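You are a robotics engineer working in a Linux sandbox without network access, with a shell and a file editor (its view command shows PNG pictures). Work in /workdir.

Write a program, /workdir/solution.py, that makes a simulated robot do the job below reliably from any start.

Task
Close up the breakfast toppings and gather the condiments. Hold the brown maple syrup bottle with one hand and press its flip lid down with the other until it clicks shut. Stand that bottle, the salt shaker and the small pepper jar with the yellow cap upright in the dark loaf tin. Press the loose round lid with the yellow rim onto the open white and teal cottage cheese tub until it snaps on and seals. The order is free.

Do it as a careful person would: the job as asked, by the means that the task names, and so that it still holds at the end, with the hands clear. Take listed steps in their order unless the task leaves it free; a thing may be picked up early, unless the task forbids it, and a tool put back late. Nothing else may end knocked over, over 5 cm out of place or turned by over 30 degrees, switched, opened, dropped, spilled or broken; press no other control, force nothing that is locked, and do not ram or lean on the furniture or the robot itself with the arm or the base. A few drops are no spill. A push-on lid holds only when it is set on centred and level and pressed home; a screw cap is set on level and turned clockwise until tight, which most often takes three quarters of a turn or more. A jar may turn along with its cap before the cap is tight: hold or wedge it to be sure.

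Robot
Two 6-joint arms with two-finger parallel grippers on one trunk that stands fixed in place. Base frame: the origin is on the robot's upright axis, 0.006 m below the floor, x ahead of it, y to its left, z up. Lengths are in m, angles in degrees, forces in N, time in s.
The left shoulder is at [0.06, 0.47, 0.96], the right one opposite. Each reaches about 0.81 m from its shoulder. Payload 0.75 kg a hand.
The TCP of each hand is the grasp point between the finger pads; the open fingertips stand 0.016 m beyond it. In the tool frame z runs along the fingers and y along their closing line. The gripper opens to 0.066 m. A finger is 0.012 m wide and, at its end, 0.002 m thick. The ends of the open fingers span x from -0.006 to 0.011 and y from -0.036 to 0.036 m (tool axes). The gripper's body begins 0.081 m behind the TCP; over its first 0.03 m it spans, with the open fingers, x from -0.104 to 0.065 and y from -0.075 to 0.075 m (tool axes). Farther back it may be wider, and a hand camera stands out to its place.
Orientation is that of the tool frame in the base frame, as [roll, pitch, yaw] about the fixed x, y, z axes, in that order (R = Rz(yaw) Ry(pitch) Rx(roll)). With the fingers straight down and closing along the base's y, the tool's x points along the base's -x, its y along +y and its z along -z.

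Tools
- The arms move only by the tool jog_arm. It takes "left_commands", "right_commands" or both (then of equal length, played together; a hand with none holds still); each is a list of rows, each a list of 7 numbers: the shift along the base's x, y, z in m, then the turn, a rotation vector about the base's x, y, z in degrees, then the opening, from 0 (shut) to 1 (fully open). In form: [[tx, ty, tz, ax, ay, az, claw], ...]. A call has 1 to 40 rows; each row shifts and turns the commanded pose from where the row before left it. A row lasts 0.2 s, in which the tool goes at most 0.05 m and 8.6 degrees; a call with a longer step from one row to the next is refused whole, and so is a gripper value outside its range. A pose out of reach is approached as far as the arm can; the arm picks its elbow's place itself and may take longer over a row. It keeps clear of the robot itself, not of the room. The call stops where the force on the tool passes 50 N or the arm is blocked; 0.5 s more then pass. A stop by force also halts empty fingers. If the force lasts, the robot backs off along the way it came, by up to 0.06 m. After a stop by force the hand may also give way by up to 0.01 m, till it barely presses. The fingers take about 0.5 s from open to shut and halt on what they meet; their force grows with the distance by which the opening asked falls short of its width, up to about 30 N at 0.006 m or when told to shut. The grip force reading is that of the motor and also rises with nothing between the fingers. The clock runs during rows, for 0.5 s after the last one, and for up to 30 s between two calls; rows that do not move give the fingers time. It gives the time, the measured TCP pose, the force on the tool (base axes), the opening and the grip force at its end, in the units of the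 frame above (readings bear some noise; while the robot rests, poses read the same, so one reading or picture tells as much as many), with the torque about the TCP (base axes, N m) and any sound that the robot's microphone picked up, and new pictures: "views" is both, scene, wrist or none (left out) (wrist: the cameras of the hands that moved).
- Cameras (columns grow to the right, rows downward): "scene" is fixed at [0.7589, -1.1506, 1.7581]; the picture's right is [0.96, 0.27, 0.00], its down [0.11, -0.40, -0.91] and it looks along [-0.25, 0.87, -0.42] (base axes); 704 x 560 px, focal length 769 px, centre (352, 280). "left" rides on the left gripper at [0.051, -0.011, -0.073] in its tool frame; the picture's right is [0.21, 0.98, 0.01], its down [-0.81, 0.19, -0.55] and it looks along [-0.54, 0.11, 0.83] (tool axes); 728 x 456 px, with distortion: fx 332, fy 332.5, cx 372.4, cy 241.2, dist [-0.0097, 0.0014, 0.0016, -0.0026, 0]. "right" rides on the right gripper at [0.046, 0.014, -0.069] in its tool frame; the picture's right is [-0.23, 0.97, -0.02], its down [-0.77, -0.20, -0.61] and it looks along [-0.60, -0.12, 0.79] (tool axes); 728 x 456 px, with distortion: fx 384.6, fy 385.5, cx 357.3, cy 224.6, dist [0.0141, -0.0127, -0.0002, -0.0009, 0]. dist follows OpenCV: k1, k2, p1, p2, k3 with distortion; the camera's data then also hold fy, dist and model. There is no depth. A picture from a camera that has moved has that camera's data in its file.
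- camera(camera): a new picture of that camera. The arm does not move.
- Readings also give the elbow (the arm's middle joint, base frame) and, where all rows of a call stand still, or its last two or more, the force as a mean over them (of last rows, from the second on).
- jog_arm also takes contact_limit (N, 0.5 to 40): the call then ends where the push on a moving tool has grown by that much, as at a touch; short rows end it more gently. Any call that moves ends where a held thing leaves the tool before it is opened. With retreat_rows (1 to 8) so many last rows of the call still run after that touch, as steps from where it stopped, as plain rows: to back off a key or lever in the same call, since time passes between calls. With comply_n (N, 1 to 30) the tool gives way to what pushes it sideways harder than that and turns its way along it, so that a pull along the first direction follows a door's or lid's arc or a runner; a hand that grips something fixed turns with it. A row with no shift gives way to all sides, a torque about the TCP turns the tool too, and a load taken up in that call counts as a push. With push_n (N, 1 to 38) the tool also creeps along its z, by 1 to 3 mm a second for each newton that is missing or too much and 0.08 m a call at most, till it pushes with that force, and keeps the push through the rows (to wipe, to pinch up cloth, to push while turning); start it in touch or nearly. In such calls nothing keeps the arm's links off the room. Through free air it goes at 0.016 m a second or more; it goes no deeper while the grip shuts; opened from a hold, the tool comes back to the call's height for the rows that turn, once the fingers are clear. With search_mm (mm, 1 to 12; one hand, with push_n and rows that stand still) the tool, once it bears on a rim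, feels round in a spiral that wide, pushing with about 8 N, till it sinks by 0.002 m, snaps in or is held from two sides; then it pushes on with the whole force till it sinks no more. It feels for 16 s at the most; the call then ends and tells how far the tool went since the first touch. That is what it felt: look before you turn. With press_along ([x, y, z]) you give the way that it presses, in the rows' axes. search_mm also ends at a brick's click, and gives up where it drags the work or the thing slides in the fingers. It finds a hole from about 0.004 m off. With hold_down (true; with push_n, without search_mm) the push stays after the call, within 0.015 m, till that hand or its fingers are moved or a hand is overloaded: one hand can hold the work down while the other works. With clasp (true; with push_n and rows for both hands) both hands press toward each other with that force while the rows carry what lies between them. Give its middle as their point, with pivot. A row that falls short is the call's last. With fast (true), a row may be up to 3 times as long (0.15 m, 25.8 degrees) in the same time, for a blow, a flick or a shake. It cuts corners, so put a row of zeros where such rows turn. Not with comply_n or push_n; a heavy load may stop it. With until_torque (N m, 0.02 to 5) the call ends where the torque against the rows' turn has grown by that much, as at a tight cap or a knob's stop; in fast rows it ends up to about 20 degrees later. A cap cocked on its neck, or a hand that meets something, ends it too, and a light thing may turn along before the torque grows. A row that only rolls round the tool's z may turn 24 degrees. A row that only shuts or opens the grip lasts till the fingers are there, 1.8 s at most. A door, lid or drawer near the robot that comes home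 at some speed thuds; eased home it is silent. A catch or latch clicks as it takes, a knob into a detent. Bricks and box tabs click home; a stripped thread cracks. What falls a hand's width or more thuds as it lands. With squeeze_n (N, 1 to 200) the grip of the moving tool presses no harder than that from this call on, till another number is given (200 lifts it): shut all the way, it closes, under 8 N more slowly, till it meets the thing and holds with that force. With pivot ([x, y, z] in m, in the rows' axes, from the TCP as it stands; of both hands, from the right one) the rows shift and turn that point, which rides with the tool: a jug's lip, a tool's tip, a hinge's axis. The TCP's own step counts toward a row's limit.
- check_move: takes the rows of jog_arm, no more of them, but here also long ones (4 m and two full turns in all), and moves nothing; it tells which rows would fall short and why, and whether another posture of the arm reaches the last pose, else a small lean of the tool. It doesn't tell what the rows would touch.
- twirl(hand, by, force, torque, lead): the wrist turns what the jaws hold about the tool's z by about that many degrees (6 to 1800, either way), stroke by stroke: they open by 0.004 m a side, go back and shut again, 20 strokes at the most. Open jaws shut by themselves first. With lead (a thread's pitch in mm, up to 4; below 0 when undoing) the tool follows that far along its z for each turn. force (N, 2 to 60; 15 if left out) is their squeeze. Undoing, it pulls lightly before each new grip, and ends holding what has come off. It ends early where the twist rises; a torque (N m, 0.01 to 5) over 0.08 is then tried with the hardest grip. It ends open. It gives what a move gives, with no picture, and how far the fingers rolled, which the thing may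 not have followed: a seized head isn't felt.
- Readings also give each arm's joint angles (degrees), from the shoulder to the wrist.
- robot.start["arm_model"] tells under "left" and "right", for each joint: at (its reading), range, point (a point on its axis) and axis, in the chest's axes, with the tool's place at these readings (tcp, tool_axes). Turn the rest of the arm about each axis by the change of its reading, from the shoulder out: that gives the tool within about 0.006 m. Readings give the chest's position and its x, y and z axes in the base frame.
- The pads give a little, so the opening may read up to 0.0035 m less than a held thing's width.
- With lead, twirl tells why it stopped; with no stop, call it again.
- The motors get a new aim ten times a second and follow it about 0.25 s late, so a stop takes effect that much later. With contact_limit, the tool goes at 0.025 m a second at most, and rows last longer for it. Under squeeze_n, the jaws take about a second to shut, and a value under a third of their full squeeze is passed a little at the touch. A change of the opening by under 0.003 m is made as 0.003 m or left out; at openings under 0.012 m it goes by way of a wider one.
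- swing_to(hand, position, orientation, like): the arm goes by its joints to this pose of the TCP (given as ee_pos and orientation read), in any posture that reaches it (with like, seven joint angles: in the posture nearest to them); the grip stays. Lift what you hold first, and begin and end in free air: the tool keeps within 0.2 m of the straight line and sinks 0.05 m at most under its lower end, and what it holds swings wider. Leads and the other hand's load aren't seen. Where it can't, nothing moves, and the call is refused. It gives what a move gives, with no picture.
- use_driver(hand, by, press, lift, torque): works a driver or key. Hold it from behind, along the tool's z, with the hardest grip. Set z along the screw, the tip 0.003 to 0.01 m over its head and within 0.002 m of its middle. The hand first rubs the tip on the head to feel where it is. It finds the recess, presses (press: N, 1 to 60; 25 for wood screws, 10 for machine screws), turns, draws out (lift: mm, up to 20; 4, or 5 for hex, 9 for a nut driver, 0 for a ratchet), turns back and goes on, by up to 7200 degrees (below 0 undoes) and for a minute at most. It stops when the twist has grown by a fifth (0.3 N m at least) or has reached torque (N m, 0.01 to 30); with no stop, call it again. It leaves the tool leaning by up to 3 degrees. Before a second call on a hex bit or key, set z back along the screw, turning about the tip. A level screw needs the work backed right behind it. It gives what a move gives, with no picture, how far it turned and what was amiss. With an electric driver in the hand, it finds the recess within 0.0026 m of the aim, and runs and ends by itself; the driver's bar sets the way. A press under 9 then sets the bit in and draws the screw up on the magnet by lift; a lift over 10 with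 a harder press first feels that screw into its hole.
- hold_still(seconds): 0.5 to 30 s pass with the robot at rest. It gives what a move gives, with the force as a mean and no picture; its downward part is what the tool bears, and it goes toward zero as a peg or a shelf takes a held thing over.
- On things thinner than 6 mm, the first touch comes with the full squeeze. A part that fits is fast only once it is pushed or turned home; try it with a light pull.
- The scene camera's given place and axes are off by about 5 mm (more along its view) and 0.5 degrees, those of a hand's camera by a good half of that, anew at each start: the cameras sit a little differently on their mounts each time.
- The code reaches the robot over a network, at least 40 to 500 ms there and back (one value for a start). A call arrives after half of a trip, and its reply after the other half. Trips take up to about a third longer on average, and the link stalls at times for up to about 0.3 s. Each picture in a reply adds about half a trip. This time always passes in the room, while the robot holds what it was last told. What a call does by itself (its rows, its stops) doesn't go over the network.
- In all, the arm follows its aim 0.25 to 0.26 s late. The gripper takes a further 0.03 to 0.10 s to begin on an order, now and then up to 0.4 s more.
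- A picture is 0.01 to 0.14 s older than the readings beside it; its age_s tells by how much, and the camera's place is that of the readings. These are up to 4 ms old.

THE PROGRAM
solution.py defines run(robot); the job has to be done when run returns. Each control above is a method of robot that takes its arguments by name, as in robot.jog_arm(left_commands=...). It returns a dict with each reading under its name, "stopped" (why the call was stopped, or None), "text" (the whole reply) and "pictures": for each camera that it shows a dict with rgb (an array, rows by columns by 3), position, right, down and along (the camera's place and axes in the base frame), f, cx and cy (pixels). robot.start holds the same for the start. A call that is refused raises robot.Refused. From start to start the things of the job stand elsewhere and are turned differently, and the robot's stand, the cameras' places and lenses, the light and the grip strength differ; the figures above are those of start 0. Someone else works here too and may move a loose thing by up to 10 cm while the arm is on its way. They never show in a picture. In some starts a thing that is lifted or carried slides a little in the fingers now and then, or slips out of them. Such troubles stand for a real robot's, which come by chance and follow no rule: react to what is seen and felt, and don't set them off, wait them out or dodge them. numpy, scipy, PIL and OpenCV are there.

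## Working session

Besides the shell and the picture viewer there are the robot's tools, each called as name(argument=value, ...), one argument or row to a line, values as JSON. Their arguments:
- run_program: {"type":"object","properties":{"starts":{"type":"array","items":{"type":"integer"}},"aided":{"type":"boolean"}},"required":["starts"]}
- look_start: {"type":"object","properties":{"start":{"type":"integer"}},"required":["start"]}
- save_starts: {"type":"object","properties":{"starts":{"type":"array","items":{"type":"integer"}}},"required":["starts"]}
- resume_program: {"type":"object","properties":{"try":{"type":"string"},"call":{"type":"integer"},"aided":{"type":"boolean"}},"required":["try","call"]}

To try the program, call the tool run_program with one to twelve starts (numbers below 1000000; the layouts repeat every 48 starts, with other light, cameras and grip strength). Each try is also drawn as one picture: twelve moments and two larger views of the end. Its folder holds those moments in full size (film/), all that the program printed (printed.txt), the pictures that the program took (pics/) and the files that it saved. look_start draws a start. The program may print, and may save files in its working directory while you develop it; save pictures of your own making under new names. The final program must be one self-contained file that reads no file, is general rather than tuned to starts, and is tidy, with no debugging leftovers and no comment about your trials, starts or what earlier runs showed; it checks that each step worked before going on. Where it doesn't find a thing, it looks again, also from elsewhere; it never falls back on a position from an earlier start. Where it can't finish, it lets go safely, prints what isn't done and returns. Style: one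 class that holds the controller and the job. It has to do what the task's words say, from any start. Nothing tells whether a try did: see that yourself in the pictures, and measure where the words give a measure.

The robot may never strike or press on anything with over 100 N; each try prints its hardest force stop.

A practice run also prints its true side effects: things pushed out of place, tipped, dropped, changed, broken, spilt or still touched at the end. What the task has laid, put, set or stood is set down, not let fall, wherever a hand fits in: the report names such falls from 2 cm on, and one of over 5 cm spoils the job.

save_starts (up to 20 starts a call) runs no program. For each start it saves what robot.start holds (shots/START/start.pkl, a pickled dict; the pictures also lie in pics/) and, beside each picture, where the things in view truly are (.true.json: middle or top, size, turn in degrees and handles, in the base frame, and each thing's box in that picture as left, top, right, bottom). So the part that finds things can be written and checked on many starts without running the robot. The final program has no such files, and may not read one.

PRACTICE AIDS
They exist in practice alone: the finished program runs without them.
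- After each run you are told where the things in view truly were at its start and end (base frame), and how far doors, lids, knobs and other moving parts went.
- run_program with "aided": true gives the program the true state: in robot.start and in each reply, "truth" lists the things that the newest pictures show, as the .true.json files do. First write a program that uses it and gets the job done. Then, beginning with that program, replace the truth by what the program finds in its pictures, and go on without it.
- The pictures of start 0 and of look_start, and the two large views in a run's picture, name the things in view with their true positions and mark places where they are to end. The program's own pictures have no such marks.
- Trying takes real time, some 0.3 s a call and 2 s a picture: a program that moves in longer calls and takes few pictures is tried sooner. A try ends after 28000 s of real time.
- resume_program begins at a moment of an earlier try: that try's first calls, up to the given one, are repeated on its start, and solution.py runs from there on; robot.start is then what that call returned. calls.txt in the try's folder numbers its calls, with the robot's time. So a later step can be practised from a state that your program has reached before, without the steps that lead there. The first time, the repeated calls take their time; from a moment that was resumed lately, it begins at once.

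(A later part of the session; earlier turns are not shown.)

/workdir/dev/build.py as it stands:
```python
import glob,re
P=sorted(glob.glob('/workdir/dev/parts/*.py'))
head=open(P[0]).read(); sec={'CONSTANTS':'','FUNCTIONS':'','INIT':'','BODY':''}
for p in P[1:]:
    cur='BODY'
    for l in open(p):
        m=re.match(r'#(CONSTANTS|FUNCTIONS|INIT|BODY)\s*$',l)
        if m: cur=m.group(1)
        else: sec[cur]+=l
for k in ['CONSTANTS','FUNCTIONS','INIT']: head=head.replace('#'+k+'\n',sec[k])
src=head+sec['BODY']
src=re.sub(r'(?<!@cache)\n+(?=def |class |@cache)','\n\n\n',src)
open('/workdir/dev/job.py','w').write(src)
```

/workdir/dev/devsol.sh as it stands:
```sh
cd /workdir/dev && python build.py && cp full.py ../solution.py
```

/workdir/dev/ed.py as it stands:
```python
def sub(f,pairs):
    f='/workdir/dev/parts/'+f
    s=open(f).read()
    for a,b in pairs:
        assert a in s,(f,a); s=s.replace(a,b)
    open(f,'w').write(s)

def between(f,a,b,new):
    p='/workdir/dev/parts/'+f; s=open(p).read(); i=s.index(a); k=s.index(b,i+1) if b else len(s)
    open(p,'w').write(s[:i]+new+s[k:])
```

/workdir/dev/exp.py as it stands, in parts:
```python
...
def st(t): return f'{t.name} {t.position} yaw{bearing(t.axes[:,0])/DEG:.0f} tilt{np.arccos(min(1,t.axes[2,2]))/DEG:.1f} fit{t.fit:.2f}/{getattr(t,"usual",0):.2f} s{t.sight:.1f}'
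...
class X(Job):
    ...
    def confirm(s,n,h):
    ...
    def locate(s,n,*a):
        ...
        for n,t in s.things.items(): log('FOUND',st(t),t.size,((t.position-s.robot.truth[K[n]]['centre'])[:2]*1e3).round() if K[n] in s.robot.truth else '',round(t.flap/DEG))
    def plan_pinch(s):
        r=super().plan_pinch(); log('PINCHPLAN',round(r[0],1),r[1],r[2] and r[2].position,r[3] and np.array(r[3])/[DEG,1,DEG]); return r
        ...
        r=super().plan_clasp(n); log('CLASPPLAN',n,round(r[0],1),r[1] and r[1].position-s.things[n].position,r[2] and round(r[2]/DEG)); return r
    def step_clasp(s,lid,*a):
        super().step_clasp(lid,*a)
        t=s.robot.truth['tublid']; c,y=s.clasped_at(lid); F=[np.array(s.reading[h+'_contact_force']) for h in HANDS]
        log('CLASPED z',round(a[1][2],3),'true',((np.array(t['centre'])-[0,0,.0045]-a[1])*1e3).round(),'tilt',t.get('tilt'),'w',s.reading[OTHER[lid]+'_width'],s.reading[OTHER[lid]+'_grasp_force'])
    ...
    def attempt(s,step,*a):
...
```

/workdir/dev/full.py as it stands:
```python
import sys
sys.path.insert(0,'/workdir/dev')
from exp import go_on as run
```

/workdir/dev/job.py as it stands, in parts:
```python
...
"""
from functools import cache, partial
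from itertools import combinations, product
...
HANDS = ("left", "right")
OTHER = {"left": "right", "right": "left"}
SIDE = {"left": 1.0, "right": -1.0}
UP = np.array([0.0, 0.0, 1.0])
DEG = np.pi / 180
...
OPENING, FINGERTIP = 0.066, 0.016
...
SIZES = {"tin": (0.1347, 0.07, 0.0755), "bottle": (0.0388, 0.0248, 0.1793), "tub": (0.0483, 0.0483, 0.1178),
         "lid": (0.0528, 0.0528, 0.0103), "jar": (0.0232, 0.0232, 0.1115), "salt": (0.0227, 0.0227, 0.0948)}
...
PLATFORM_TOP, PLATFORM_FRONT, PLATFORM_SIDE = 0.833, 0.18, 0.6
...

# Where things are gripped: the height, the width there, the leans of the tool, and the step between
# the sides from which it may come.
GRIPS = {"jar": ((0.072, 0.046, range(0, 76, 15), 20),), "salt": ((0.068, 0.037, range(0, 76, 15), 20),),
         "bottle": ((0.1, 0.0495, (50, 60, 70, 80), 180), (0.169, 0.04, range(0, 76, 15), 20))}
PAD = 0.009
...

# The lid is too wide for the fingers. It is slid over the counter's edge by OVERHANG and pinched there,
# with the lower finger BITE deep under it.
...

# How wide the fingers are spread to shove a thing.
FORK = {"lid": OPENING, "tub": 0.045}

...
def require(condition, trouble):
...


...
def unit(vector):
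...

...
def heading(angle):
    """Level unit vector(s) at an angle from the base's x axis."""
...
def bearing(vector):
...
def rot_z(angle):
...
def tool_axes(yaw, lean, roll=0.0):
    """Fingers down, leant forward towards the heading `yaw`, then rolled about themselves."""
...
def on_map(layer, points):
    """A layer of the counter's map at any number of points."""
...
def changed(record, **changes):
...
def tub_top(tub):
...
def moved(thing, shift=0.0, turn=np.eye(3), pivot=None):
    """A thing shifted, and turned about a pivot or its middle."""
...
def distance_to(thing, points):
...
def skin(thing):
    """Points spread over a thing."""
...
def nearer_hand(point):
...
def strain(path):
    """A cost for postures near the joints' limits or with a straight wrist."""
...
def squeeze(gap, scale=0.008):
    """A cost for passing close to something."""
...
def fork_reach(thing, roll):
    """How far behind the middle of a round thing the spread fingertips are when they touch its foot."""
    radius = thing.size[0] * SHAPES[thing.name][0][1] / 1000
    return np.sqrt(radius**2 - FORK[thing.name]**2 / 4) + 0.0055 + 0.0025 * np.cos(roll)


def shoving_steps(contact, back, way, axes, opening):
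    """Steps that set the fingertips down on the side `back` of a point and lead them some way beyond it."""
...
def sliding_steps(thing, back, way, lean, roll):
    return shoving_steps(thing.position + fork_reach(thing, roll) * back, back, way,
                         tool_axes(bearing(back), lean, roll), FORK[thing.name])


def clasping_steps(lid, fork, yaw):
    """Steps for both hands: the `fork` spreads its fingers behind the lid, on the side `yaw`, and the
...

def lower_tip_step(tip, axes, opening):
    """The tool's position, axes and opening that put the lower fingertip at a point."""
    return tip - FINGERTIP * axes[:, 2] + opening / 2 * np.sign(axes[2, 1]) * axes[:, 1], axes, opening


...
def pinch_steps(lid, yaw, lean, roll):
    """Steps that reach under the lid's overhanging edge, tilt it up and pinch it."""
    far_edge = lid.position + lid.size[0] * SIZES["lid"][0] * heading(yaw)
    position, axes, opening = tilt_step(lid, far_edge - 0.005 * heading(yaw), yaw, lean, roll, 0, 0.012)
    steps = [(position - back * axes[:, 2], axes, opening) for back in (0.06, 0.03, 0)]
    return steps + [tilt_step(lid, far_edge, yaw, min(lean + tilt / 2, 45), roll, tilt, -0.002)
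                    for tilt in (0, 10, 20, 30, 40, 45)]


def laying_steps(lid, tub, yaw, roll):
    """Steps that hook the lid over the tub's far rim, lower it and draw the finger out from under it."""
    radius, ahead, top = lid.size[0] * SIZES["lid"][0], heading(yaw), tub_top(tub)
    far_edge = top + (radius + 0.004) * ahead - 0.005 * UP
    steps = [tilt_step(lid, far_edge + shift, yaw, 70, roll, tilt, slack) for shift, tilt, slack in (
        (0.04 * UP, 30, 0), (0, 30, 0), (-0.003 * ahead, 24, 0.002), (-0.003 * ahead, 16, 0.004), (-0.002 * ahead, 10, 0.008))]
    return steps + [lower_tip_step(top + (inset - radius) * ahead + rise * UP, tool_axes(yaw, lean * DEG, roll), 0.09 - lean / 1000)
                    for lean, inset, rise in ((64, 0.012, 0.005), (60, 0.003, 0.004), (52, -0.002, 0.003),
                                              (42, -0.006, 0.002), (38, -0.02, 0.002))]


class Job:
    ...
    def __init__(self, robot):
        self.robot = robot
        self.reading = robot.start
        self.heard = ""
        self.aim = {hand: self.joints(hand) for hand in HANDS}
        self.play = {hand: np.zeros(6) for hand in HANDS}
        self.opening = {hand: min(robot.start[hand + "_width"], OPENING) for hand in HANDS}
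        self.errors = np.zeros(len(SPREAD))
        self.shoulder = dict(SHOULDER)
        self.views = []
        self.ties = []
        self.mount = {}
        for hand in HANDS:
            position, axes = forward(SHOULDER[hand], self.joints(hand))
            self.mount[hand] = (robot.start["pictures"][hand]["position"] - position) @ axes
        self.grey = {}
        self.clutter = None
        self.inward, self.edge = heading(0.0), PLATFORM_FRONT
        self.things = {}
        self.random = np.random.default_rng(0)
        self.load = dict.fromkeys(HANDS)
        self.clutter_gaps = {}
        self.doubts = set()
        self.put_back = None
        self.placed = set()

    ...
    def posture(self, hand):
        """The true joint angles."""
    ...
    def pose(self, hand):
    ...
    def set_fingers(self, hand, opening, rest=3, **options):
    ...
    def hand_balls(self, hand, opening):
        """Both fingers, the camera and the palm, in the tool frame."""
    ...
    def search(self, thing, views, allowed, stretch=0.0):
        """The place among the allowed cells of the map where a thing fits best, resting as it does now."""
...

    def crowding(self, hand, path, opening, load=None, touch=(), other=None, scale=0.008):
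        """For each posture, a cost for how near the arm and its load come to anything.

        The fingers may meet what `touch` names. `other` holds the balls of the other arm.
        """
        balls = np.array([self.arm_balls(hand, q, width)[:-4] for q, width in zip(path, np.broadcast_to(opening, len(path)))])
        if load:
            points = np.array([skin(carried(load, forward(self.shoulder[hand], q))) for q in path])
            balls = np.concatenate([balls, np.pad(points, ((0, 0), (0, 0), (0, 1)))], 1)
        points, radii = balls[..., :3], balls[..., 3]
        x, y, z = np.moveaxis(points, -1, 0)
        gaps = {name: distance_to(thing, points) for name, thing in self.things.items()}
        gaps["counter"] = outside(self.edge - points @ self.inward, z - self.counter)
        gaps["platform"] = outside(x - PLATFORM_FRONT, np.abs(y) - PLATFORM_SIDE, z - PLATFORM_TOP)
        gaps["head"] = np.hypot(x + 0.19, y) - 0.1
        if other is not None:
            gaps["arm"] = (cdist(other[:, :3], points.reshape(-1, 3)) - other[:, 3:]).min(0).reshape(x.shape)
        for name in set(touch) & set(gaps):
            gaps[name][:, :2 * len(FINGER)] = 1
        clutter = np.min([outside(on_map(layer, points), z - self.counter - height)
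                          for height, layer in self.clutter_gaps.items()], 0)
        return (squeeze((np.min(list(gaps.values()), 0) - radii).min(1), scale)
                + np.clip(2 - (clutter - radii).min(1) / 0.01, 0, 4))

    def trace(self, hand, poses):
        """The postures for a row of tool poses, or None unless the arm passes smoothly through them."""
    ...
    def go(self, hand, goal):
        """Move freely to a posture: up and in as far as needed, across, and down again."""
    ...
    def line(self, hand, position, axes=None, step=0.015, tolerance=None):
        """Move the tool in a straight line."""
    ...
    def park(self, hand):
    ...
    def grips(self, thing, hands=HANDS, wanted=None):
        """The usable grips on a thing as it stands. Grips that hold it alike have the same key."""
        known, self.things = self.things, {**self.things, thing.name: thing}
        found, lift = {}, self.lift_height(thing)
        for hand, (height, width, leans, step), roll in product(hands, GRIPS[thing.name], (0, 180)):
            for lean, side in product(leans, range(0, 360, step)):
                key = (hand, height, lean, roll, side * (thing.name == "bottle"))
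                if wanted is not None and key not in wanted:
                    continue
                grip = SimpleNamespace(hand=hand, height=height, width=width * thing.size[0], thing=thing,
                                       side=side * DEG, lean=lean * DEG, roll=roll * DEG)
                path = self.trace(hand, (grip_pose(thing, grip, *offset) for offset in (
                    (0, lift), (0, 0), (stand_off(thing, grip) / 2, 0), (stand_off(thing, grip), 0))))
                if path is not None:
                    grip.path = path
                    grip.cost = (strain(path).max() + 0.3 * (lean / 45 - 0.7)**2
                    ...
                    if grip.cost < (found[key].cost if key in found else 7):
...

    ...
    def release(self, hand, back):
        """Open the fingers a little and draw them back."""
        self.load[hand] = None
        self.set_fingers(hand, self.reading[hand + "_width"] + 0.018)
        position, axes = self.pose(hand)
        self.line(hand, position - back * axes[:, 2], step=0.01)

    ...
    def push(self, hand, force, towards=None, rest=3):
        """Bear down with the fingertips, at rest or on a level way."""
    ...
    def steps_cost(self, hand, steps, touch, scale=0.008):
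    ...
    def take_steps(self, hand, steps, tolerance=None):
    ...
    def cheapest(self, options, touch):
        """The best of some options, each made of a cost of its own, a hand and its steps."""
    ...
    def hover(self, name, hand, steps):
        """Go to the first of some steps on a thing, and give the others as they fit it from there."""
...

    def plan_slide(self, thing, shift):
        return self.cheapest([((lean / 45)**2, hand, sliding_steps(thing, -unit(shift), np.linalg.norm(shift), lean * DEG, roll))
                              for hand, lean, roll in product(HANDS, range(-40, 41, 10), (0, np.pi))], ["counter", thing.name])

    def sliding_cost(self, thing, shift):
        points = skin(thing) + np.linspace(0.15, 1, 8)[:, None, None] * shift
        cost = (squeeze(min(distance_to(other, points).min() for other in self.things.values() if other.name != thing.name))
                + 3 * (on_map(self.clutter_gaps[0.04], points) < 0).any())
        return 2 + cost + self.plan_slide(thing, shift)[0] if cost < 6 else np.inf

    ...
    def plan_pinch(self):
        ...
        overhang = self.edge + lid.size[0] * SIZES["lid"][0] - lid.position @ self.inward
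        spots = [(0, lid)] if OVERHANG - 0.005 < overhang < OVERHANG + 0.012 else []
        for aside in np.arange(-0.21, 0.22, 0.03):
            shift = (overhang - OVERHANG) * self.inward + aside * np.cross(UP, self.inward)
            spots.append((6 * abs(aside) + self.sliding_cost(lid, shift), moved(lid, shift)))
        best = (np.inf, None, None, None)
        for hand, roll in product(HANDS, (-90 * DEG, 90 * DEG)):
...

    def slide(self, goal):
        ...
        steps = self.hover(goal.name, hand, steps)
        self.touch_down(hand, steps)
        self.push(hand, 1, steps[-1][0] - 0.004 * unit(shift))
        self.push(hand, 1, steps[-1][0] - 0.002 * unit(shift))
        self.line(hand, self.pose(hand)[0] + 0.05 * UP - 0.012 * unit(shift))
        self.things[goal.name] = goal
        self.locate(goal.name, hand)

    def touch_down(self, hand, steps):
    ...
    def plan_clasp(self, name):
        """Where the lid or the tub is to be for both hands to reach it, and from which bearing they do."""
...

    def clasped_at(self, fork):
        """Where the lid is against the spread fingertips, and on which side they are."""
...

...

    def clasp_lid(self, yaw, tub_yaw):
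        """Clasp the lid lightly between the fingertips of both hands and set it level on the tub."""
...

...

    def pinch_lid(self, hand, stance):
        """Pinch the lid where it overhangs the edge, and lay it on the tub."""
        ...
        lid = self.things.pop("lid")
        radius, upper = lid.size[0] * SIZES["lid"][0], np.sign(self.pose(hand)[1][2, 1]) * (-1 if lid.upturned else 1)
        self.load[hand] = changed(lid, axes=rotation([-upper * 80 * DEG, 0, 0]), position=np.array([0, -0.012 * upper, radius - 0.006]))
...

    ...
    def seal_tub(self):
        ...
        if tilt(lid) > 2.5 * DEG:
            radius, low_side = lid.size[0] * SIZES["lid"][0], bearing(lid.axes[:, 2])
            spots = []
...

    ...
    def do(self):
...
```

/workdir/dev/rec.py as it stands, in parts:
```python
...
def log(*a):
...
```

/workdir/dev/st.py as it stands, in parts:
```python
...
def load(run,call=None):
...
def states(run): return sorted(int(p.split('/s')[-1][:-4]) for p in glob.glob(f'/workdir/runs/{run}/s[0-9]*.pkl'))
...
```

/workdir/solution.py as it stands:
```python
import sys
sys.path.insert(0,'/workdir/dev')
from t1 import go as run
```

```bash
cd /workdir/dev && export OMP_NUM_THREADS=1 OPENBLAS_NUM_THREADS=1 && python - <<'EOF'
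from ed import *
sub('60_carry',[('''# Where things are gripped: the height, the width there, the leans of the tool, and the step between
# the sides from which it may come.
GRIPS = {"jar": ((0.072, 0.046, range(0, 76, 15), 20),), "salt": ((0.068, 0.037, range(0, 76, 15), 20),),
         "bottle": ((0.1, 0.0495, (50, 60, 70, 80), 180), (0.169, 0.04, range(0, 76, 15), 20))}''',
'''# Where things are gripped: the height, the width there, the leans of the tool, and the sides from which
# it may come. On the bottle's cap the fingers keep clear of the flip lid's hinge and thumb tab.
GRIPS = {"jar": ((0.072, 0.046, range(0, 76, 15), range(0, 360, 20)),),
         "salt": ((0.068, 0.037, range(0, 76, 15), range(0, 360, 20)),),
         "bottle": ((0.1, 0.0495, range(50, 81, 10), (0, 180)),
                    (0.169, 0.04, range(0, 76, 15), (*range(54, 127, 18), *range(225, 316, 18))))}'''),
('''for hand, (height, width, leans, step), roll in product(hands, GRIPS[thing.name], (0, 180)):
            for lean, side in product(leans, range(0, 360, step)):''','''for hand, (height, width, leans, sides), roll in product(hands, GRIPS[thing.name], (0, 180)):
            for lean, side in product(leans, sides):'''),
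('''        """Open the fingers a little and draw them back."""
        self.load[hand] = None
        self.set_fingers(hand, self.reading[hand + "_width"] + 0.018)
''','''        """Open the fingers, as wide as there is room, and draw them back."""
        self.load[hand], least = None, self.reading[hand + "_width"] + 0.018
        narrow, wide = self.crowding(hand, [self.posture(hand)] * 2, [min(least, OPENING), OPENING])
        self.set_fingers(hand, OPENING if wide < narrow else least)
''')])
sub('50_plan',[('''        views = []
        self.opening[hand] = OPENING
''','''        views = []
        self.park(OTHER[hand])
        self.opening[hand] = OPENING
''')])
sub('80_lid',[('''            spots.append((6 * abs(aside) + self.sliding_cost(lid, shift), moved(lid, shift)))
''','''            if not ready or abs(aside) > 0.01:
                spots.append((6 * abs(aside) + self.sliding_cost(lid, shift), moved(lid, shift)))
'''),('''        spots = [(0, lid)] if OVERHANG - 0.005 < overhang < OVERHANG + 0.012 else []
''','''        ready = OVERHANG - 0.005 < overhang < OVERHANG + 0.012
        spots = [(0, lid)] if ready else []
''')])
EOF
sh devsol.sh; nproc; python - <<'EOF'
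from st import *
for run in ('053_start12','053_start37'):
    cs=states(run); print(cs)
    j=load(run,[c for c in cs if c>=110][0]); tub=j.things['tub']; print(st(tub),j.counter,j.edge,j.inward)
    for ang in (100,120,140,160,180):
        shift=0.04*heading(ang*DEG); o=[]
        for hand,lean,roll in product(HANDS,range(-70,41,10),(0,np.pi)):
            steps=sliding_steps(tub,-unit(shift),.04,lean*DEG,roll); path=j.trace(hand,(s[:2] for s in steps))
            if path is not None: o.append((round(j.steps_cost(hand,steps,['counter','tub']),1),round(strain(path).max(),1),hand,lean,round(roll)))
        print(ang,round(j.sliding_cost(tub,shift),1),sorted(o)[:3])
EOF
```

```text
1
[21, 46, 70, 96, 118]
tub [ 0.4592 -0.2032  0.8028] yaw0 tilt0.0 fit0.64/0.64 s8.6 0.8027726123698904 0.23436265248221097 [1.     0.0079 0.    ]
100 15.2 [(8.0, 0.0, 'right', -50, 3), (11.2, 0.0, 'right', -40, 0), (18.2, 0.0, 'right', -50, 0)]
120 16.3 [(9.7, 0.1, 'right', -50, 3), (12.9, 0.0, 'right', -40, 0), (20.2, 0.1, 'right', -50, 0)]
140 16.4 [(10.5, 1.4, 'right', -50, 3), (13.3, 0.5, 'right', -40, 0), (21.7, 1.7, 'right', -50, 0)]
160 39.3 [(36.0, 0.0, 'right', 0, 3), (49.9, 0.1, 'right', -10, 3), (52.5, 1.6, 'right', -30, 0)]
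180 42.0 [(36.5, 0.1, 'right', 0, 3), (49.4, 0.2, 'right', -10, 3), (54.8, 1.6, 'right', -20, 0)]
[21, 43, 66, 94, 114, 128, 141, 154, 167, 182, 195, 199, 211, 220, 224, 234, 238, 277, 291, 312, 318, 326]
tub [ 0.5636 -0.1729  0.7992] yaw0 tilt0.0 fit0.57/0.57 s13.3 0.7991803732626911 0.2324793040004207 [0.9989 0.0471 0.    ]
100 14.8 [(12.0, 0.5, 'right', -50, 3), (12.1, 0.3, 'right', -40, 0), (13.4, 0.5, 'right', -50, 0)]
120 50.7 [(48.7, 2.7, 'right', 10, 0), (52.2, 2.8, 'right', 10, 3)]
140 54.4 [(52.4, 3.0, 'right', 10, 3), (77.9, 0.8, 'right', 20, 0), (96.0, 0.5, 'right', 30, 3)]
160 80.4 [(78.2, 0.4, 'right', 20, 0), (95.7, 0.2, 'right', 30, 3), (126.9, 0.2, 'right', 40, 0)]
180 79.8 [(77.6, 0.3, 'right', 20, 0), (95.7, 0.3, 'right', 30, 3), (127.3, 0.6, 'right', 40, 0)]Traceback (most recent call last):
  File "<stdin>", line 2, in <module>
  File "/workdir/dev/ed.py", line 3, in sub
    s=open(f).read()
      ~~~~^^^
FileNotFoundError: [Errno 2] No such file or directory: '/workdir/dev/parts/60_carry'
```

```bash
cd /workdir/dev && export OMP_NUM_THREADS=1 OPENBLAS_NUM_THREADS=1 && cat ed.py && sed -i "s#'/workdir/dev/parts/'+f\b#'/workdir/dev/parts/'+f.removesuffix('.py')+'.py'#" ed.py && cat ed.py
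```

```text
def sub(f,pairs):
    f='/workdir/dev/parts/'+f
    s=open(f).read()
    for a,b in pairs:
        assert a in s,(f,a); s=s.replace(a,b)
    open(f,'w').write(s)

def between(f,a,b,new):
    p='/workdir/dev/parts/'+f; s=open(p).read(); i=s.index(a); k=s.index(b,i+1) if b else len(s)
    open(p,'w').write(s[:i]+new+s[k:])
def sub(f,pairs):
    f='/workdir/dev/parts/'+f.removesuffix('.py')+'.py'
    s=open(f).read()
    for a,b in pairs:
        assert a in s,(f,a); s=s.replace(a,b)
    open(f,'w').write(s)

def between(f,a,b,new):
    p='/workdir/dev/parts/'+f.removesuffix('.py')+'.py'; s=open(p).read(); i=s.index(a); k=s.index(b,i+1) if b else len(s)
    open(p,'w').write(s[:i]+new+s[k:])
```

```bash
cd /workdir/dev && export OMP_NUM_THREADS=1 OPENBLAS_NUM_THREADS=1 && python - <<'EOF'
from ed import *
sub('60_carry',[('''# Where things are gripped: the height, the width there, the leans of the tool, and the step between
# the sides from which it may come.
GRIPS = {"jar": ((0.072, 0.046, range(0, 76, 15), 20),), "salt": ((0.068, 0.037, range(0, 76, 15), 20),),
         "bottle": ((0.1, 0.0495, (50, 60, 70, 80), 180), (0.169, 0.04, range(0, 76, 15), 20))}''',
'''# Where things are gripped: the height, the width there, the leans of the tool, and the sides from which
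# it may come. On the bottle's cap the fingers keep clear of the flip lid's hinge and thumb tab.
GRIPS = {"jar": ((0.072, 0.046, range(0, 76, 15), range(0, 360, 20)),),
         "salt": ((0.068, 0.037, range(0, 76, 15), range(0, 360, 20)),),
         "bottle": ((0.1, 0.0495, range(50, 81, 10), (0, 180)),
                    (0.169, 0.04, range(0, 76, 15), (*range(54, 127, 18), *range(225, 316, 18))))}'''),
('''for hand, (height, width, leans, step), roll in product(hands, GRIPS[thing.name], (0, 180)):
            for lean, side in product(leans, range(0, 360, step)):''','''for hand, (height, width, leans, sides), roll in product(hands, GRIPS[thing.name], (0, 180)):
            for lean, side in product(leans, sides):'''),
('''        """Open the fingers a little and draw them back."""
        self.load[hand] = None
        self.set_fingers(hand, self.reading[hand + "_width"] + 0.018)
''','''        """Open the fingers, as wide as there is room, and draw them back."""
        self.load[hand], least = None, min(self.reading[hand + "_width"] + 0.018, OPENING)
        narrow, wide = self.crowding(hand, [self.posture(hand)] * 2, [least, OPENING])
        self.set_fingers(hand, OPENING if wide < narrow else least)
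''')])
sub('50_plan',[('''        views = []
        self.opening[hand] = OPENING
''','''        views = []
        self.park(OTHER[hand])
        self.opening[hand] = OPENING
''')])
sub('80_lid',[('''            spots.append((6 * abs(aside) + self.sliding_cost(lid, shift), moved(lid, shift)))
''','''            if not ready or abs(aside) > 0.01:
                spots.append((6 * abs(aside) + self.sliding_cost(lid, shift), moved(lid, shift)))
'''),('''        spots = [(0, lid)] if OVERHANG - 0.005 < overhang < OVERHANG + 0.012 else []
''','''        ready = OVERHANG - 0.005 < overhang < OVERHANG + 0.012
        spots = [(0, lid)] if ready else []
'''),
('''# How wide the fingers are spread to shove a thing.
FORK = {"lid": OPENING, "tub": 0.045}''','''# To shove a thing: how wide the fingers are spread, how high their tips are, and how the tool may lean.
FORK = {"lid": (OPENING, 0.0, range(-30, 41, 10)), "tub": (0.045, 0.025, range(-65, -34, 10))}'''),
('''    radius = thing.size[0] * SHAPES[thing.name][0][1] / 1000
    return np.sqrt(radius**2 - FORK[thing.name]**2 / 4) + 0.0055 + 0.0025 * np.cos(roll)''',
'''    radius = thing.size[0] * SHAPES[thing.name][1][1] / 1000
    return np.sqrt(radius**2 - FORK[thing.name][0]**2 / 4) + 0.0055 + 0.0025 * np.cos(roll)'''),
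('''    return shoving_steps(thing.position + fork_reach(thing, roll) * back, back, way,
                         tool_axes(bearing(back), lean, roll), FORK[thing.name])''',
'''    opening, height, _ = FORK[thing.name]
    contact = thing.position + fork_reach(thing, roll) * back + height * UP
    return shoving_steps(contact, back, way, tool_axes(bearing(back), lean, roll), opening)'''),
('product(HANDS, range(-40, 41, 10), (0, np.pi))]','product(HANDS, FORK[thing.name][2], (0, np.pi))]'),
('''        self.touch_down(hand, steps)
        self.push(hand, 1, steps[-1][0] - 0.004 * unit(shift))
        self.push(hand, 1, steps[-1][0] - 0.002 * unit(shift))
        self.line(hand, self.pose(hand)[0] + 0.05 * UP - 0.012 * unit(shift))
''','''        if goal.name == "tub":
            self.take_steps(hand, steps, 0.003)
            self.line(hand, self.pose(hand)[0] - 0.02 * unit(shift))
        else:
            self.touch_down(hand, steps)
            self.push(hand, 1, steps[-1][0] - 0.004 * unit(shift))
            self.push(hand, 1, steps[-1][0] - 0.002 * unit(shift))
        self.line(hand, self.pose(hand)[0] + 0.05 * UP - 0.012 * unit(shift))
''')])
EOF
sh devsol.sh; python - <<'EOF'
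from st import *
for run in ('053_start12','053_start37'):
    cs=states(run)
    j=load(run,[c for c in cs if c>=110][0]); tub=j.things['tub']; print(st(tub))
    t=time.time(); r=j.plan_clasp('tub'); print(time.time()-t)
    for ang in (80,100,120,140):
        shift=0.06*heading(ang*DEG); o=[]
        for hand,lean,roll in product(HANDS,range(-75,41,10),(0,np.pi)):
            steps=sliding_steps(tub,-unit(shift),.06,lean*DEG,roll); path=j.trace(hand,(s[:2] for s in steps))
            if path is not None: o.append((round(j.steps_cost(hand,steps,['counter','tub']),1),round(strain(path).max(),1),hand,lean,round(roll)))
        print(ang,round(j.sliding_cost(tub,shift),1),sorted(o)[:3])
EOF
```

```text
tub [ 0.4592 -0.2032  0.8028] yaw0 tilt0.0 fit0.64/0.64 s8.6
CLASPPLAN tub 30.8 [-0.0613  0.0514  0.    ] -70
0.582134485244751
80 inf [(2.2, 0.0, 'right', -5, 0), (4.7, 0.0, 'right', 5, 0), (4.7, 0.1, 'right', -15, 0)]
100 inf [(2.0, 0.0, 'right', -5, 0), (2.0, 0.0, 'right', 5, 3), (4.6, 0.0, 'right', -15, 0)]
120 15.2 [(2.0, 0.0, 'right', -5, 0), (2.0, 0.0, 'right', 5, 3), (4.6, 0.0, 'right', -15, 0)]
140 14.9 [(2.0, 0.0, 'right', -5, 0), (2.0, 0.0, 'right', 5, 3), (4.6, 0.0, 'right', -15, 0)]
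tub [ 0.5636 -0.1729  0.7992] yaw0 tilt0.0 fit0.57/0.57 s13.3
CLASPPLAN tub inf None None
0.3994443416595459
80 14.2 [(5.0, 0.4, 'right', -15, 3), (5.1, 0.4, 'right', -15, 0), (6.5, 0.1, 'right', -25, 3)]
100 14.5 [(4.8, 0.6, 'right', -15, 0), (5.3, 0.7, 'right', -15, 3), (6.1, 2.1, 'right', -5, 0)]
120 inf []
140 inf [(7.3, 2.4, 'right', 15, 3), (8.2, 0.7, 'right', 25, 0), (12.9, 0.6, 'right', 25, 3)]
```

```bash
cd /workdir/dev && export OMP_NUM_THREADS=1 OPENBLAS_NUM_THREADS=1 && python - <<'EOF'
from st import *
for run in ('053_start12','053_start37'):
    cs=states(run)
    j=load(run,[c for c in cs if c>=110][0]); tub=j.things['tub']; print(st(tub))
    for ang in (100,):
        shift=0.06*heading(ang*DEG); o=[]
        for hand,roll,lean in product(['right'],(0,np.pi),range(-85,-20,10)):
            steps=sliding_steps(tub,-unit(shift),.06,lean*DEG,roll); path=j.trace(hand,(s[:2] for s in steps))
            if path is not None:
                print(lean,round(roll),round(strain(path).max(),1),j.crowding(hand,path,.045,touch=['counter','tub']).round(1))
EOF
```

```text
tub [ 0.4592 -0.2032  0.8028] yaw0 tilt0.0 fit0.64/0.64 s8.6
-85 0 0.2 [   10.3  3246.  30762.9 30762.9 30762.6 30762.4]
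-75 0 0.1 [   3.1  154.  1427.2 1427.2 1426.8 1426.7]
-65 0 0.0 [ 2.8  9.6 57.2 57.1 56.1 55.6]
-55 0 0.0 [3.  4.2 5.8 5.1 3.8 8. ]
-45 0 0.0 [ 0.7  2.8  4.1  2.9  3.7 30.1]
-35 0 0.0 [ 0.   2.6  3.1  2.7  7.2 10.5]
-25 0 0.0 [ 0.   0.5  2.3  3.1  4.5 15. ]
-85 3 0.2 [  3.2  46.6 408.3 407.7 407.9 407.7]
-75 3 0.1 [ 1.3  8.3 45.2 44.6 44.9 44.4]
-65 3 0.0 [0.  4.4 7.7 6.6 6.  8.6]
-55 3 0.0 [ 0.   3.   4.3  2.4  1.8 29.5]
-45 3 0.0 [ 0.   1.5  3.2  1.5  5.6 13.9]
-35 3 0.0 [ 0.   0.   1.5  1.3  3.5 26.6]
-25 3 0.0 [0.  0.1 0.4 1.6 7.  7.5]
tub [ 0.5636 -0.1729  0.7992] yaw0 tilt0.0 fit0.57/0.57 s13.3
-75 0 1.7 [   4.3  154.  1427.2 1427.2 1427.2 1427.2]
-65 0 0.7 [ 4.   9.6 57.2 57.2 57.2 57.2]
-55 0 0.4 [ 3.6  4.2  5.8  5.8  5.8 10.6]
-45 0 0.3 [ 0.9  4.   4.1  4.3  5.6 26.4]
-35 0 0.3 [ 0.4  4.   4.2  4.4  8.2 13.9]
-25 0 0.3 [ 0.2  3.2  4.2  4.   4.9 13.6]
-75 3 1.7 [ 4.  10.4 64.4 64.4 64.4 64.4]
-65 3 0.7 [ 4.   4.6  9.4  9.4  9.4 11. ]
-55 3 0.4 [ 2.5  4.   4.5  4.5  5.6 31.6]
-45 3 0.3 [ 0.6  4.   4.   4.4  8.4 16. ]
-35 3 0.3 [ 0.2  3.6  4.1  5.1  6.8 21.2]
-25 3 0.4 [0.  2.7 4.  4.9 8.  6.4]
```

```bash
cd /workdir/dev && export OMP_NUM_THREADS=1 OPENBLAS_NUM_THREADS=1 && python - <<'EOF'
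from ed import *
sub('00_head',[('from functools import','from contextlib import contextmanager\nfrom functools import')])
sub('50_plan',[('''    def crowding(self''','''    @contextmanager
    def supposing(self, name, thing):
        """Plan as if a thing stood elsewhere, or were gone."""
        known = self.things
        self.things = {key: value for key, value in {**known, name: thing}.items() if value}
        try:
            yield
        finally:
            self.things = known

    def crowding(self''')])
between('80_lid','    def plan_slide','    def sliding_cost','''    def plan_slide(self, thing, shift):
        back, way = -unit(shift), np.linalg.norm(shift)
        options = [((lean / 45)**2, hand, sliding_steps(thing, back, way, lean * DEG, roll))
                   for hand, lean, roll in product(HANDS, FORK[thing.name][2], (0, np.pi))]
        with self.supposing(thing.name, None):
            return self.cheapest(options, ["counter"])

''')
sub('80_lid',[('range(-65, -34, 10)','(-50, -42, -34)')])
EOF
sh devsol.sh; python - <<'EOF'
from st import *
for run in ('053_start12','053_start37'):
    cs=states(run)
    j=load(run,[c for c in cs if c>=110][0]); tub=j.things['tub']; print(st(tub))
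    t=time.time(); r=j.plan_clasp('tub'); print(time.time()-t)
for roll,lean in product((0,np.pi),(-50,-42,-34,-26)):
    p,a,o=sliding_steps(tub,heading(0.),0,lean*DEG,roll)[-1]; b=j.hand_balls('right',o); d=distance_to(tub,p+b[:,:3]@a.T)-b[:,3]
    print(lean,round(roll),(d[:21].reshape(7,3).min(1)*1e3).round(),(d[42:].min()*1e3).round())
EOF
```

```text
tub [ 0.4592 -0.2032  0.8028] yaw0 tilt0.0 fit0.64/0.64 s8.6
CLASPPLAN tub 7.8 [-0.0613  0.0514  0.    ] -70
0.5697975158691406
tub [ 0.5636 -0.1729  0.7992] yaw0 tilt0.0 fit0.57/0.57 s13.3
CLASPPLAN tub inf None None
0.38424086570739746
-50 0 [-4. -1.  4. 10. 19. 29. 45.] 29.0
-42 0 [-5. -2.  2.  7. 14. 23. 37.] 25.0
-34 0 [-6. -3. -0.  4. 10. 16. 28.] 24.0
-26 0 [-6. -4. -2.  1.  5.  9. 19.] 20.0
-50 3 [-6. -3.  0.  5. 11. 18. 33.] 36.0
-42 3 [-7. -4. -2.  2.  7. 12. 24.] 27.0
-34 3 [-7. -5. -3. -1.  2.  5. 15.] 18.0
-26 3 [-7. -6. -5. -4. -3. -2.  7.] 13.0
```

```bash
cd /workdir/dev && export OMP_NUM_THREADS=1 OPENBLAS_NUM_THREADS=1 && python - <<'EOF'
from st import *
run='053_start37'
j=load(run,114); tub=j.things['tub']
for ang,way in product((90,100,110,120),(.04,.08,.12)):
    shift=way*heading(ang*DEG); spot=moved(tub,shift); lid=changed(j.things['lid'],position=tub_top(spot))
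    with j.supposing('tub',spot):
        c=min(([round(j.steps_cost(h,s[::2],['counter','tub']),1) for h,s in clasping_steps(lid,'right',y*DEG).items()]+[y] for y in range(-130,-40,10)),key=lambda a:a[0]+a[1])
    print(ang,way,round(j.sliding_cost(tub,shift),1),round(j.plan_slide(tub,shift)[0],1),c)
EOF
```

```text
90 0.04 6.7 4.7 [0.4, inf, -130]
90 0.08 6.8 4.8 [0.9, inf, -130]
90 0.12 7.0 5.0 [2.2, inf, -130]
100 0.04 6.8 4.8 [0.4, inf, -130]
100 0.08 6.9 4.9 [1.0, inf, -130]
100 0.12 7.2 5.2 [inf, inf, -130]
110 0.04 7.5 5.5 [0.4, inf, -130]
110 0.08 7.5 5.5 [1.0, inf, -130]
110 0.12 7.6 5.6 [inf, inf, -130]
120 0.04 inf inf [0.4, inf, -130]
120 0.08 inf inf [1.1, inf, -130]
120 0.12 inf inf [0.6, 0.5, -80]
```

```bash
cd /workdir/dev && export OMP_NUM_THREADS=1 OPENBLAS_NUM_THREADS=1 && cp -r parts parts_bak3 && python - <<'EOF'
from ed import *
between('80_lid','# The lid is too wide','def lower_tip_step','''# The lid is too wide for the fingers. It is brought to stand out over an edge, and is pinched there with
# the lower finger BITE deep under it.
OVERHANG, BITE = {"counter": 0.024, "platform": 0.03}, 0.018
#FUNCTIONS

def lid_radius(lid):
    return lid.size[0] * SIZES["lid"][0]


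def fork_reach(lid, roll):
    """How far behind the lid's middle the open fingertips are when they touch its rim."""
    return np.sqrt(lid_radius(lid)**2 - OPENING**2 / 4) + 0.0048 + 0.0025 * np.cos(roll)


def shoving_steps(contact, back, way, axes):
    """Steps that set the open fingers down on the side `back` of a point and lead them some way beyond it."""
    start, end = contact + 0.012 * back, contact - way * back
    return [(tip - FINGERTIP * axes[:, 2], axes, OPENING)
            for tip in (start + 0.07 * UP, start + 0.02 * UP, *np.linspace(start, end, 4) + 0.002 * UP)]


def sliding_steps(lid, back, way, lean, roll):
    return shoving_steps(lid.position + fork_reach(lid, roll) * back, back, way, tool_axes(bearing(back), lean, roll))


def clasping_steps(lid, fork, yaw):
    """Steps for both hands: the `fork` spreads its fingers behind the lid, on the side `yaw`, and the
    other hand brings its lower fingertip up against it."""
    back, axes = heading(yaw), tool_axes(yaw, 40 * DEG, 90 * DEG * SIDE[fork])
    contact = lid.position - lid_radius(lid) * back + OPENING / 2 * np.sign(axes[2, 1]) * axes[:, 1]
    return {fork: sliding_steps(lid, back, 0.002, -18 * DEG, 0.0),
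            OTHER[fork]: shoving_steps(contact, -back, 0.001, axes)}


''')
between('80_lid','    def plan_slide','    def clasped_at','''    def plan_slide(self, lid, shift):
        back, way = -unit(shift), np.linalg.norm(shift)
        options = [((lean / 45)**2, hand, sliding_steps(lid, back, way, lean * DEG, roll))
                   for hand, lean, roll in product(HANDS, range(-30, 41, 10), (0, np.pi))]
        return self.cheapest(options, ["counter", "lid"])

    def sliding_cost(self, lid, shift):
        points = skin(lid) + np.linspace(0.15, 1, 8)[:, None, None] * shift
        gap = min(distance_to(other, points).min() for other in self.things.values() if other.name != "lid")
        cost = squeeze(gap) + 3 * (on_map(self.clutter_gaps[0.04], points) < 0).any()
        return 2 + cost + self.plan_slide(lid, shift)[0] if cost < 6 else np.inf

    def touch_down(self, hand, steps):
        self.take_steps(hand, steps[:1], 0.003)
        self.take_steps(hand, steps[1:2])
        self.push(hand, 1, rest=6)

    def slide_lid(self, goal):
        """Shove the lid over the counter with both fingertips."""
        shift = goal.position - self.things["lid"].position
        _, hand, steps = self.plan_slide(self.things["lid"], shift)
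        steps = self.hover("lid", hand, steps)
        self.touch_down(hand, steps)
        self.push(hand, 1, steps[-1][0] - 0.004 * unit(shift))
        self.push(hand, 1, steps[-1][0] - 0.002 * unit(shift))
        self.line(hand, self.pose(hand)[0] + 0.05 * UP - 0.012 * unit(shift))
        self.things["lid"] = goal
        self.locate("lid", hand)

    def plan_laying(self, lid, hand, roll):
        options = (laying_steps(lid, self.things["tub"], yaw * DEG, roll) for yaw in range(-120, 121, 10))
        return min(((self.steps_cost(hand, steps, ["tub"]), steps) for steps in options), key=first)

    def edge_spots(self, lid):
        """Where at the counter's edge the lid lies or can be slid to, with the costs of that."""
        excess = self.edge + lid_radius(lid) - lid.position @ self.inward - OVERHANG["counter"]
        ready = -0.005 < excess < 0.012
        spots = [(0, lid)] if ready else []
        for aside in 0.03 * np.arange(-7, 8):
            if aside or not ready:
                shift = excess * self.inward + aside * np.cross(UP, self.inward)
                spots.append((6 * abs(aside) + self.sliding_cost(lid, shift), moved(lid, shift)))
        return spots

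    def plan_pinch(self, lid):
        """By which hand, where at an edge and how the lid is best pinched."""
        if lid.position[0] < PLATFORM_FRONT:
            top, yaw, spots = "platform", np.pi, [(0, lid)]
        else:
            top, yaw, spots = "counter", bearing(self.inward), self.edge_spots(lid)
        best = (np.inf, None, None, None)
        with self.supposing("lid", None):
            for hand, roll in product(HANDS, (-90 * DEG, 90 * DEG)):
                laying = self.plan_laying(lid, hand, -roll if lid.upturned else roll)[0]
                for (cost, spot), turn, lean in product(spots, (0, -15, 15), (45, 38, 31, 25)):
                    cost += laying + abs(turn) / 30 + ((45 - lean) / 12)**2
                    if cost < best[0]:
                        stance = (yaw + turn * DEG, lean, roll)
                        cost += self.steps_cost(hand, pinch_steps(spot, *stance), [top])
                        best = min(best, (cost, hand, spot, stance), key=first)
        return best

    def clasp_cost(self, lid):
        """The cost of both hands clasping the lid at a place, and the best bearing for it."""
        fork, touch = nearer_hand(self.things["tub"].position), ["counter", "platform", "lid"]
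        touch += ["tub"] * (lid.position[2] > self.counter + 0.07)
        return min((sum(self.steps_cost(hand, steps[::2], touch)
                        for hand, steps in clasping_steps(lid, fork, yaw).items()), yaw)
                   for yaw in (90 * SIDE[fork] + np.arange(-40, 41, 10)) * DEG)

    def plan_clasp(self, lid):
        """Where the lid is to lie for both hands to reach it, and from which bearing they do."""
        best = (*self.clasp_cost(lid), lid)
        for way, angle in product((0.04, 0.08, 0.12, 0.17, 0.23, 0.3), range(0, 360, 15)):
            shift = way * heading(angle * DEG)
            if 10 * way + 2 < best[0] and (lid.position + shift) @ self.inward > self.edge + 0.05:
                cost, yaw = self.clasp_cost(moved(lid, shift))
                if 10 * way + cost < best[0]:
                    cost += 10 * way + self.sliding_cost(lid, shift)
                    best = min(best, (cost, yaw, moved(lid, shift)), key=first)
        return best

    def plan_unclasp(self, lid):
        """Where the clasped lid is to go: on the tub, or else to the platform's edge to be pinched there."""
        goal = changed(lid, position=tub_top(self.things["tub"]) - 0.004 * UP)
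        best = (*self.clasp_cost(goal), goal)
        for y in np.linspace(-0.12, 0.12, 7):
            x = PLATFORM_FRONT + OVERHANG["platform"] - lid_radius(lid)
            goal = changed(lid, position=np.array([x, y, PLATFORM_TOP]))
            cost, yaw = self.clasp_cost(goal)
            best = min(best, (3 + cost + self.plan_pinch(goal)[0], yaw, goal), key=first)
        return best

''')
between('80_lid','    def clasp_lid','    def pinch_lid','''    def clasp_lid(self, yaw, goal, goal_yaw):
        """Clasp the lid lightly between the fingertips of both hands and set it down level at its goal."""
        fork = nearer_hand(self.things["tub"].position)
        for hand, steps in clasping_steps(self.things["lid"], fork, yaw).items():
            self.opening[hand] = OPENING
            self.go(hand, self.trace(hand, [steps[0][:2]])[0])
        for hand, steps in clasping_steps(self.confirm("lid", fork), fork, yaw).items():
            self.touch_down(hand, steps[1:])
            self.push(hand, 1, steps[-1][0])
        start, above, back = self.clasped_at(fork)[0], goal.position + 0.028 * UP, rot_z(-yaw)
        holds = {hand: (back @ (self.pose(hand)[0] - start), back @ self.pose(hand)[1]) for hand in HANDS}
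        lead, lifted = partial(self.lead_clasp, fork, holds), (np.r_[start[:2], above[2]], yaw, 0.012)
        self.set_fingers(OTHER[fork], 0.02, rest=12, squeeze_n=2.5)
        arrived = (self.attempt(lead, [(start + 0.01 * UP, yaw, 0.003), lifted, (above, goal_yaw, 0.01)])
                   and self.attempt(self.confirm, "lid", fork))
        self.attempt(lead, [(goal.position, goal_yaw, 0.004)] if arrived else [lifted, (start, yaw, 0.008)])
        self.heard = ""
        self.set_fingers(OTHER[fork], OPENING, squeeze_n=200)
        for hand, side in ((OTHER[fork], -0.03), (fork, 0.03)):
            self.line(hand, self.pose(hand)[0] + side * heading(self.clasped_at(fork)[1]) + 0.01 * UP, step=0.006)
        require(arrived, "the clasped lid did not get to its goal")
        self.things["lid"] = goal
        self.locate("lid")

    def lay_lid(self):
        """Bring the lid a stage nearer to lying on the tub, with one hand where there is room for that."""
        lid = self.things["lid"]
        cost, hand, spot, stance = self.plan_pinch(lid)
        lay = partial(self.pinch_lid, hand, stance)
        if cost > 7 and not lid.upturned and lid.position[0] > PLATFORM_FRONT:
            (taking, yaw, start), (leaving, goal_yaw, goal) = self.plan_clasp(lid), self.plan_unclasp(lid)
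            if taking + leaving < 2 * cost - 4:
                cost, spot, lay = max(taking, leaving), start, partial(self.clasp_lid, yaw, goal, goal_yaw)
        require(cost < 20, "there is no room to take the lid")
        if spot is lid:
            lay()
        else:
            self.slide_lid(spot)

''')
sub('80_lid',[('lid.position + lid.size[0] * SIZES["lid"][0] * heading(yaw)','lid.position + lid_radius(lid) * heading(yaw)'),
('radius, ahead, top = lid.size[0] * SIZES["lid"][0],','radius, ahead, top = lid_radius(lid),'),
('radius, upper = lid.size[0] * SIZES["lid"][0],','radius, upper = lid_radius(lid),'),
('radius, low_side = lid.size[0] * SIZES["lid"][0],','radius, low_side = lid_radius(lid),'),
('["tub"] * (lid.position[2] > self.counter + 0.07)','["tub"] if lid.position[2] > self.counter + 0.07 else []')])
s=open('exp.py').read()
i=s.index('    def plan_pinch'); k=s.index('    def step_clasp')
s=s[:i]+'''    def plan_pinch(s,lid):
        r=super().plan_pinch(lid)
        if lid is s.things['lid']: log('PINCHPLAN',round(r[0],1),r[1],r[2] and r[2].position,r[3] and np.array(r[3])/[DEG,1,DEG])
        return r
    def plan_clasp(s,lid):
        r=super().plan_clasp(lid); log('CLASPPLAN',round(r[0],1),r[2].position-lid.position,round(r[1]/DEG)); return r
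    def plan_unclasp(s,lid):
        r=super().plan_unclasp(lid); log('CLASPPLAN to',round(r[0],1),r[2].position,round(r[1]/DEG)); return r
'''+s[k:]
open('exp.py','w').write(s)
EOF
sh devsol.sh; python - <<'EOF'
from st import *
for run in ('053_start12','053_start37','053_start14','053_start22','053_start26'):
    c=int(re.search(r'STATE at call (\d+) cpu \d+\nSTEP lay_lid',open(f'/workdir/runs/{run}/dev.txt').read())[1])
    j=load(run,c); lid=j.things['lid']; print(run,c)
    t=time.time(); j.plan_pinch(lid); j.plan_clasp(lid); r=j.plan_unclasp(lid); print(time.time()-t)
    if r[2].position[0]<.2: j.things['lid']=r[2]; j.plan_pinch(r[2])
EOF
```

```text
053_start12 118
PINCHPLAN 22.0 right [ 0.2584 -0.218   0.8028] [  0.45  25.   -90.  ]
CLASPPLAN 5.4 [-0.0104  0.0386  0.    ] -80
CLASPPLAN to 3.8 [ 0.1636 -0.04    0.833 ] -130
2.271601915359497
PINCHPLAN 0.3 right [ 0.1636 -0.04    0.833 ] [180.  45. -90.]
053_start37 114
PINCHPLAN 15.2 right [ 0.2709 -0.3638  0.7992] [-12.3  25.  -90. ]
CLASPPLAN 1.1 [0. 0. 0.] -60
CLASPPLAN to 3.7 [ 0.165 -0.04   0.833] -130
0.9585483074188232
PINCHPLAN 0.3 right [ 0.165 -0.04   0.833] [180.  45. -90.]
053_start14 131
PINCHPLAN 39.7 right [ 0.2585 -0.3105  0.7939] [-13.6  25.  -90. ]
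CLASPPLAN 0.9 [0. 0. 0.] -100
CLASPPLAN to 1.4 [ 0.4813 -0.1096  0.8916] -60
1.419917345046997
053_start22 103
PINCHPLAN 66.4 left [0.2278 0.0707 0.8033] [-0.15 25.   90.  ]
CLASPPLAN 1.4 [0. 0. 0.] -50
CLASPPLAN to 0.1 [ 0.4246 -0.0474  0.903 ] -90
1.5644352436065674
053_start26 162
PINCHPLAN 11.7 right [ 0.2734 -0.1127  0.7861] [-20.45  25.   -90.  ]
CLASPPLAN 1.7 [0. 0. 0.] -100
CLASPPLAN to 0.2 [ 0.4276 -0.1158  0.8836] -80
1.1747791767120361
```

```bash
cd /workdir/dev && export OMP_NUM_THREADS=1 OPENBLAS_NUM_THREADS=1 && python - <<'EOF'
from ed import *
between('80_lid','        return min((sum(self.steps_cost','    def plan_clasp','''        options = []
        for swing in range(-40, 41, 10):
            yaw = (90 * SIDE[fork] + swing) * DEG
            costs = (self.steps_cost(hand, steps[::2], touch) for hand, steps in clasping_steps(lid, fork, yaw).items())
            options.append(((swing / 50)**2 + sum(costs), yaw))
        return min(options)

''')
EOF
sh devsol.sh; echo /workdir/runs/053_start12/s118.pkl > resume.txt
```

```text
(no output)
```

resume_program(
  try="053_start12",
  call=118,
  aided=true,
)

```text
start 12: the program ran to its end; ended at 640 s after 145 calls; force stops 0; side effects: the hand isn't clear of syrup bottle; picture: runs/055_start12/film.png
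truly, at the start (base frame, m): maple flavor bottle middle [0.275, -0.017, 0.884], turned -113.0 degrees; maple flavor bottle flip lid middle [0.306, -0.03, 0.973], turned to 141.5 degrees (shut 0.0, open 150.0); loaf tin top [0.501, -0.001, 0.809], turned 97.0 degrees; spice jar middle [0.367, 0.167, 0.853], turned 16.0 degrees; salt shaker middle [0.276, -0.144, 0.846], turned 26.0 degrees; dairy tub middle [0.46, -0.202, 0.857], turned 152.0 degrees; lid middle [0.367, 0.167, 0.895], turned 16.0 degrees; lid middle [0.355, -0.245, 0.81], turned -47.0 degrees; loaf tin middle [0.501, -0.001, 0.838], turned 97.0 degrees; cereal bowl middle [0.583, -0.37, 0.836], turned -93.0 degrees; flour ramekin middle [0.301, -0.532, 0.827], turned -38.0 degrees
truly, at the end (base frame, m): maple flavor bottle middle [0.509, -0.055, 0.888], turned 157.0 degrees; maple flavor bottle flip lid middle [0.51, -0.055, 0.971], turned to -0.0 degrees (shut 0.0, open 150.0); loaf tin top [0.501, -0.001, 0.809], turned 97.0 degrees; spice jar middle [0.503, 0.0, 0.856], turned -106.0 degrees; salt shaker middle [0.502, 0.056, 0.85], turned 64.0 degrees; dairy tub middle [0.46, -0.202, 0.857], turned 152.0 degrees; lid middle [0.343, -0.195, 0.81], turned -50.0 degrees; loaf tin middle [0.501, -0.001, 0.838], turned 97.0 degrees; lid middle [0.503, 0.0, 0.898], turned -106.0 degrees; cereal bowl middle [0.583, -0.37, 0.836], turned -93.0 degrees; island middle drawer middle [0.461, 0.027, 0.673], slid to 0.0 (shut 0.0, open 0.378); flour ramekin middle [0.301, -0.532, 0.827], turned -38.0 degrees; island right drawer middle [0.463, -0.528, 0.673], slid to 0.0 (shut 0.0, open 0.378); plastic measuring cup middle [0.722, -0.237, 0.845], turned -104.0 degrees; butter pack middle [0.731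, -0.49, 0.823], turned -57.0 degrees
truly, parts that move: maple flavor bottle flip lid turns from 0 (shut) to 150 (open) degrees: 141.5 at the start, -0 to 141.5 on the way, -0 at the end; island middle drawer slides from 0 (shut) to 378 (open) mm: 0 at the start, 0 to 0 on the way, 0 at the end; island right drawer slides from 0 (shut) to 378 (open) mm: 0 at the start, 0 to 0 on the way, 0 at the end
Trouble: the clasp was stopped
Trouble: the clasped lid did not get to its goal
Trouble: the clasp was stopped
gave up (dev)
```

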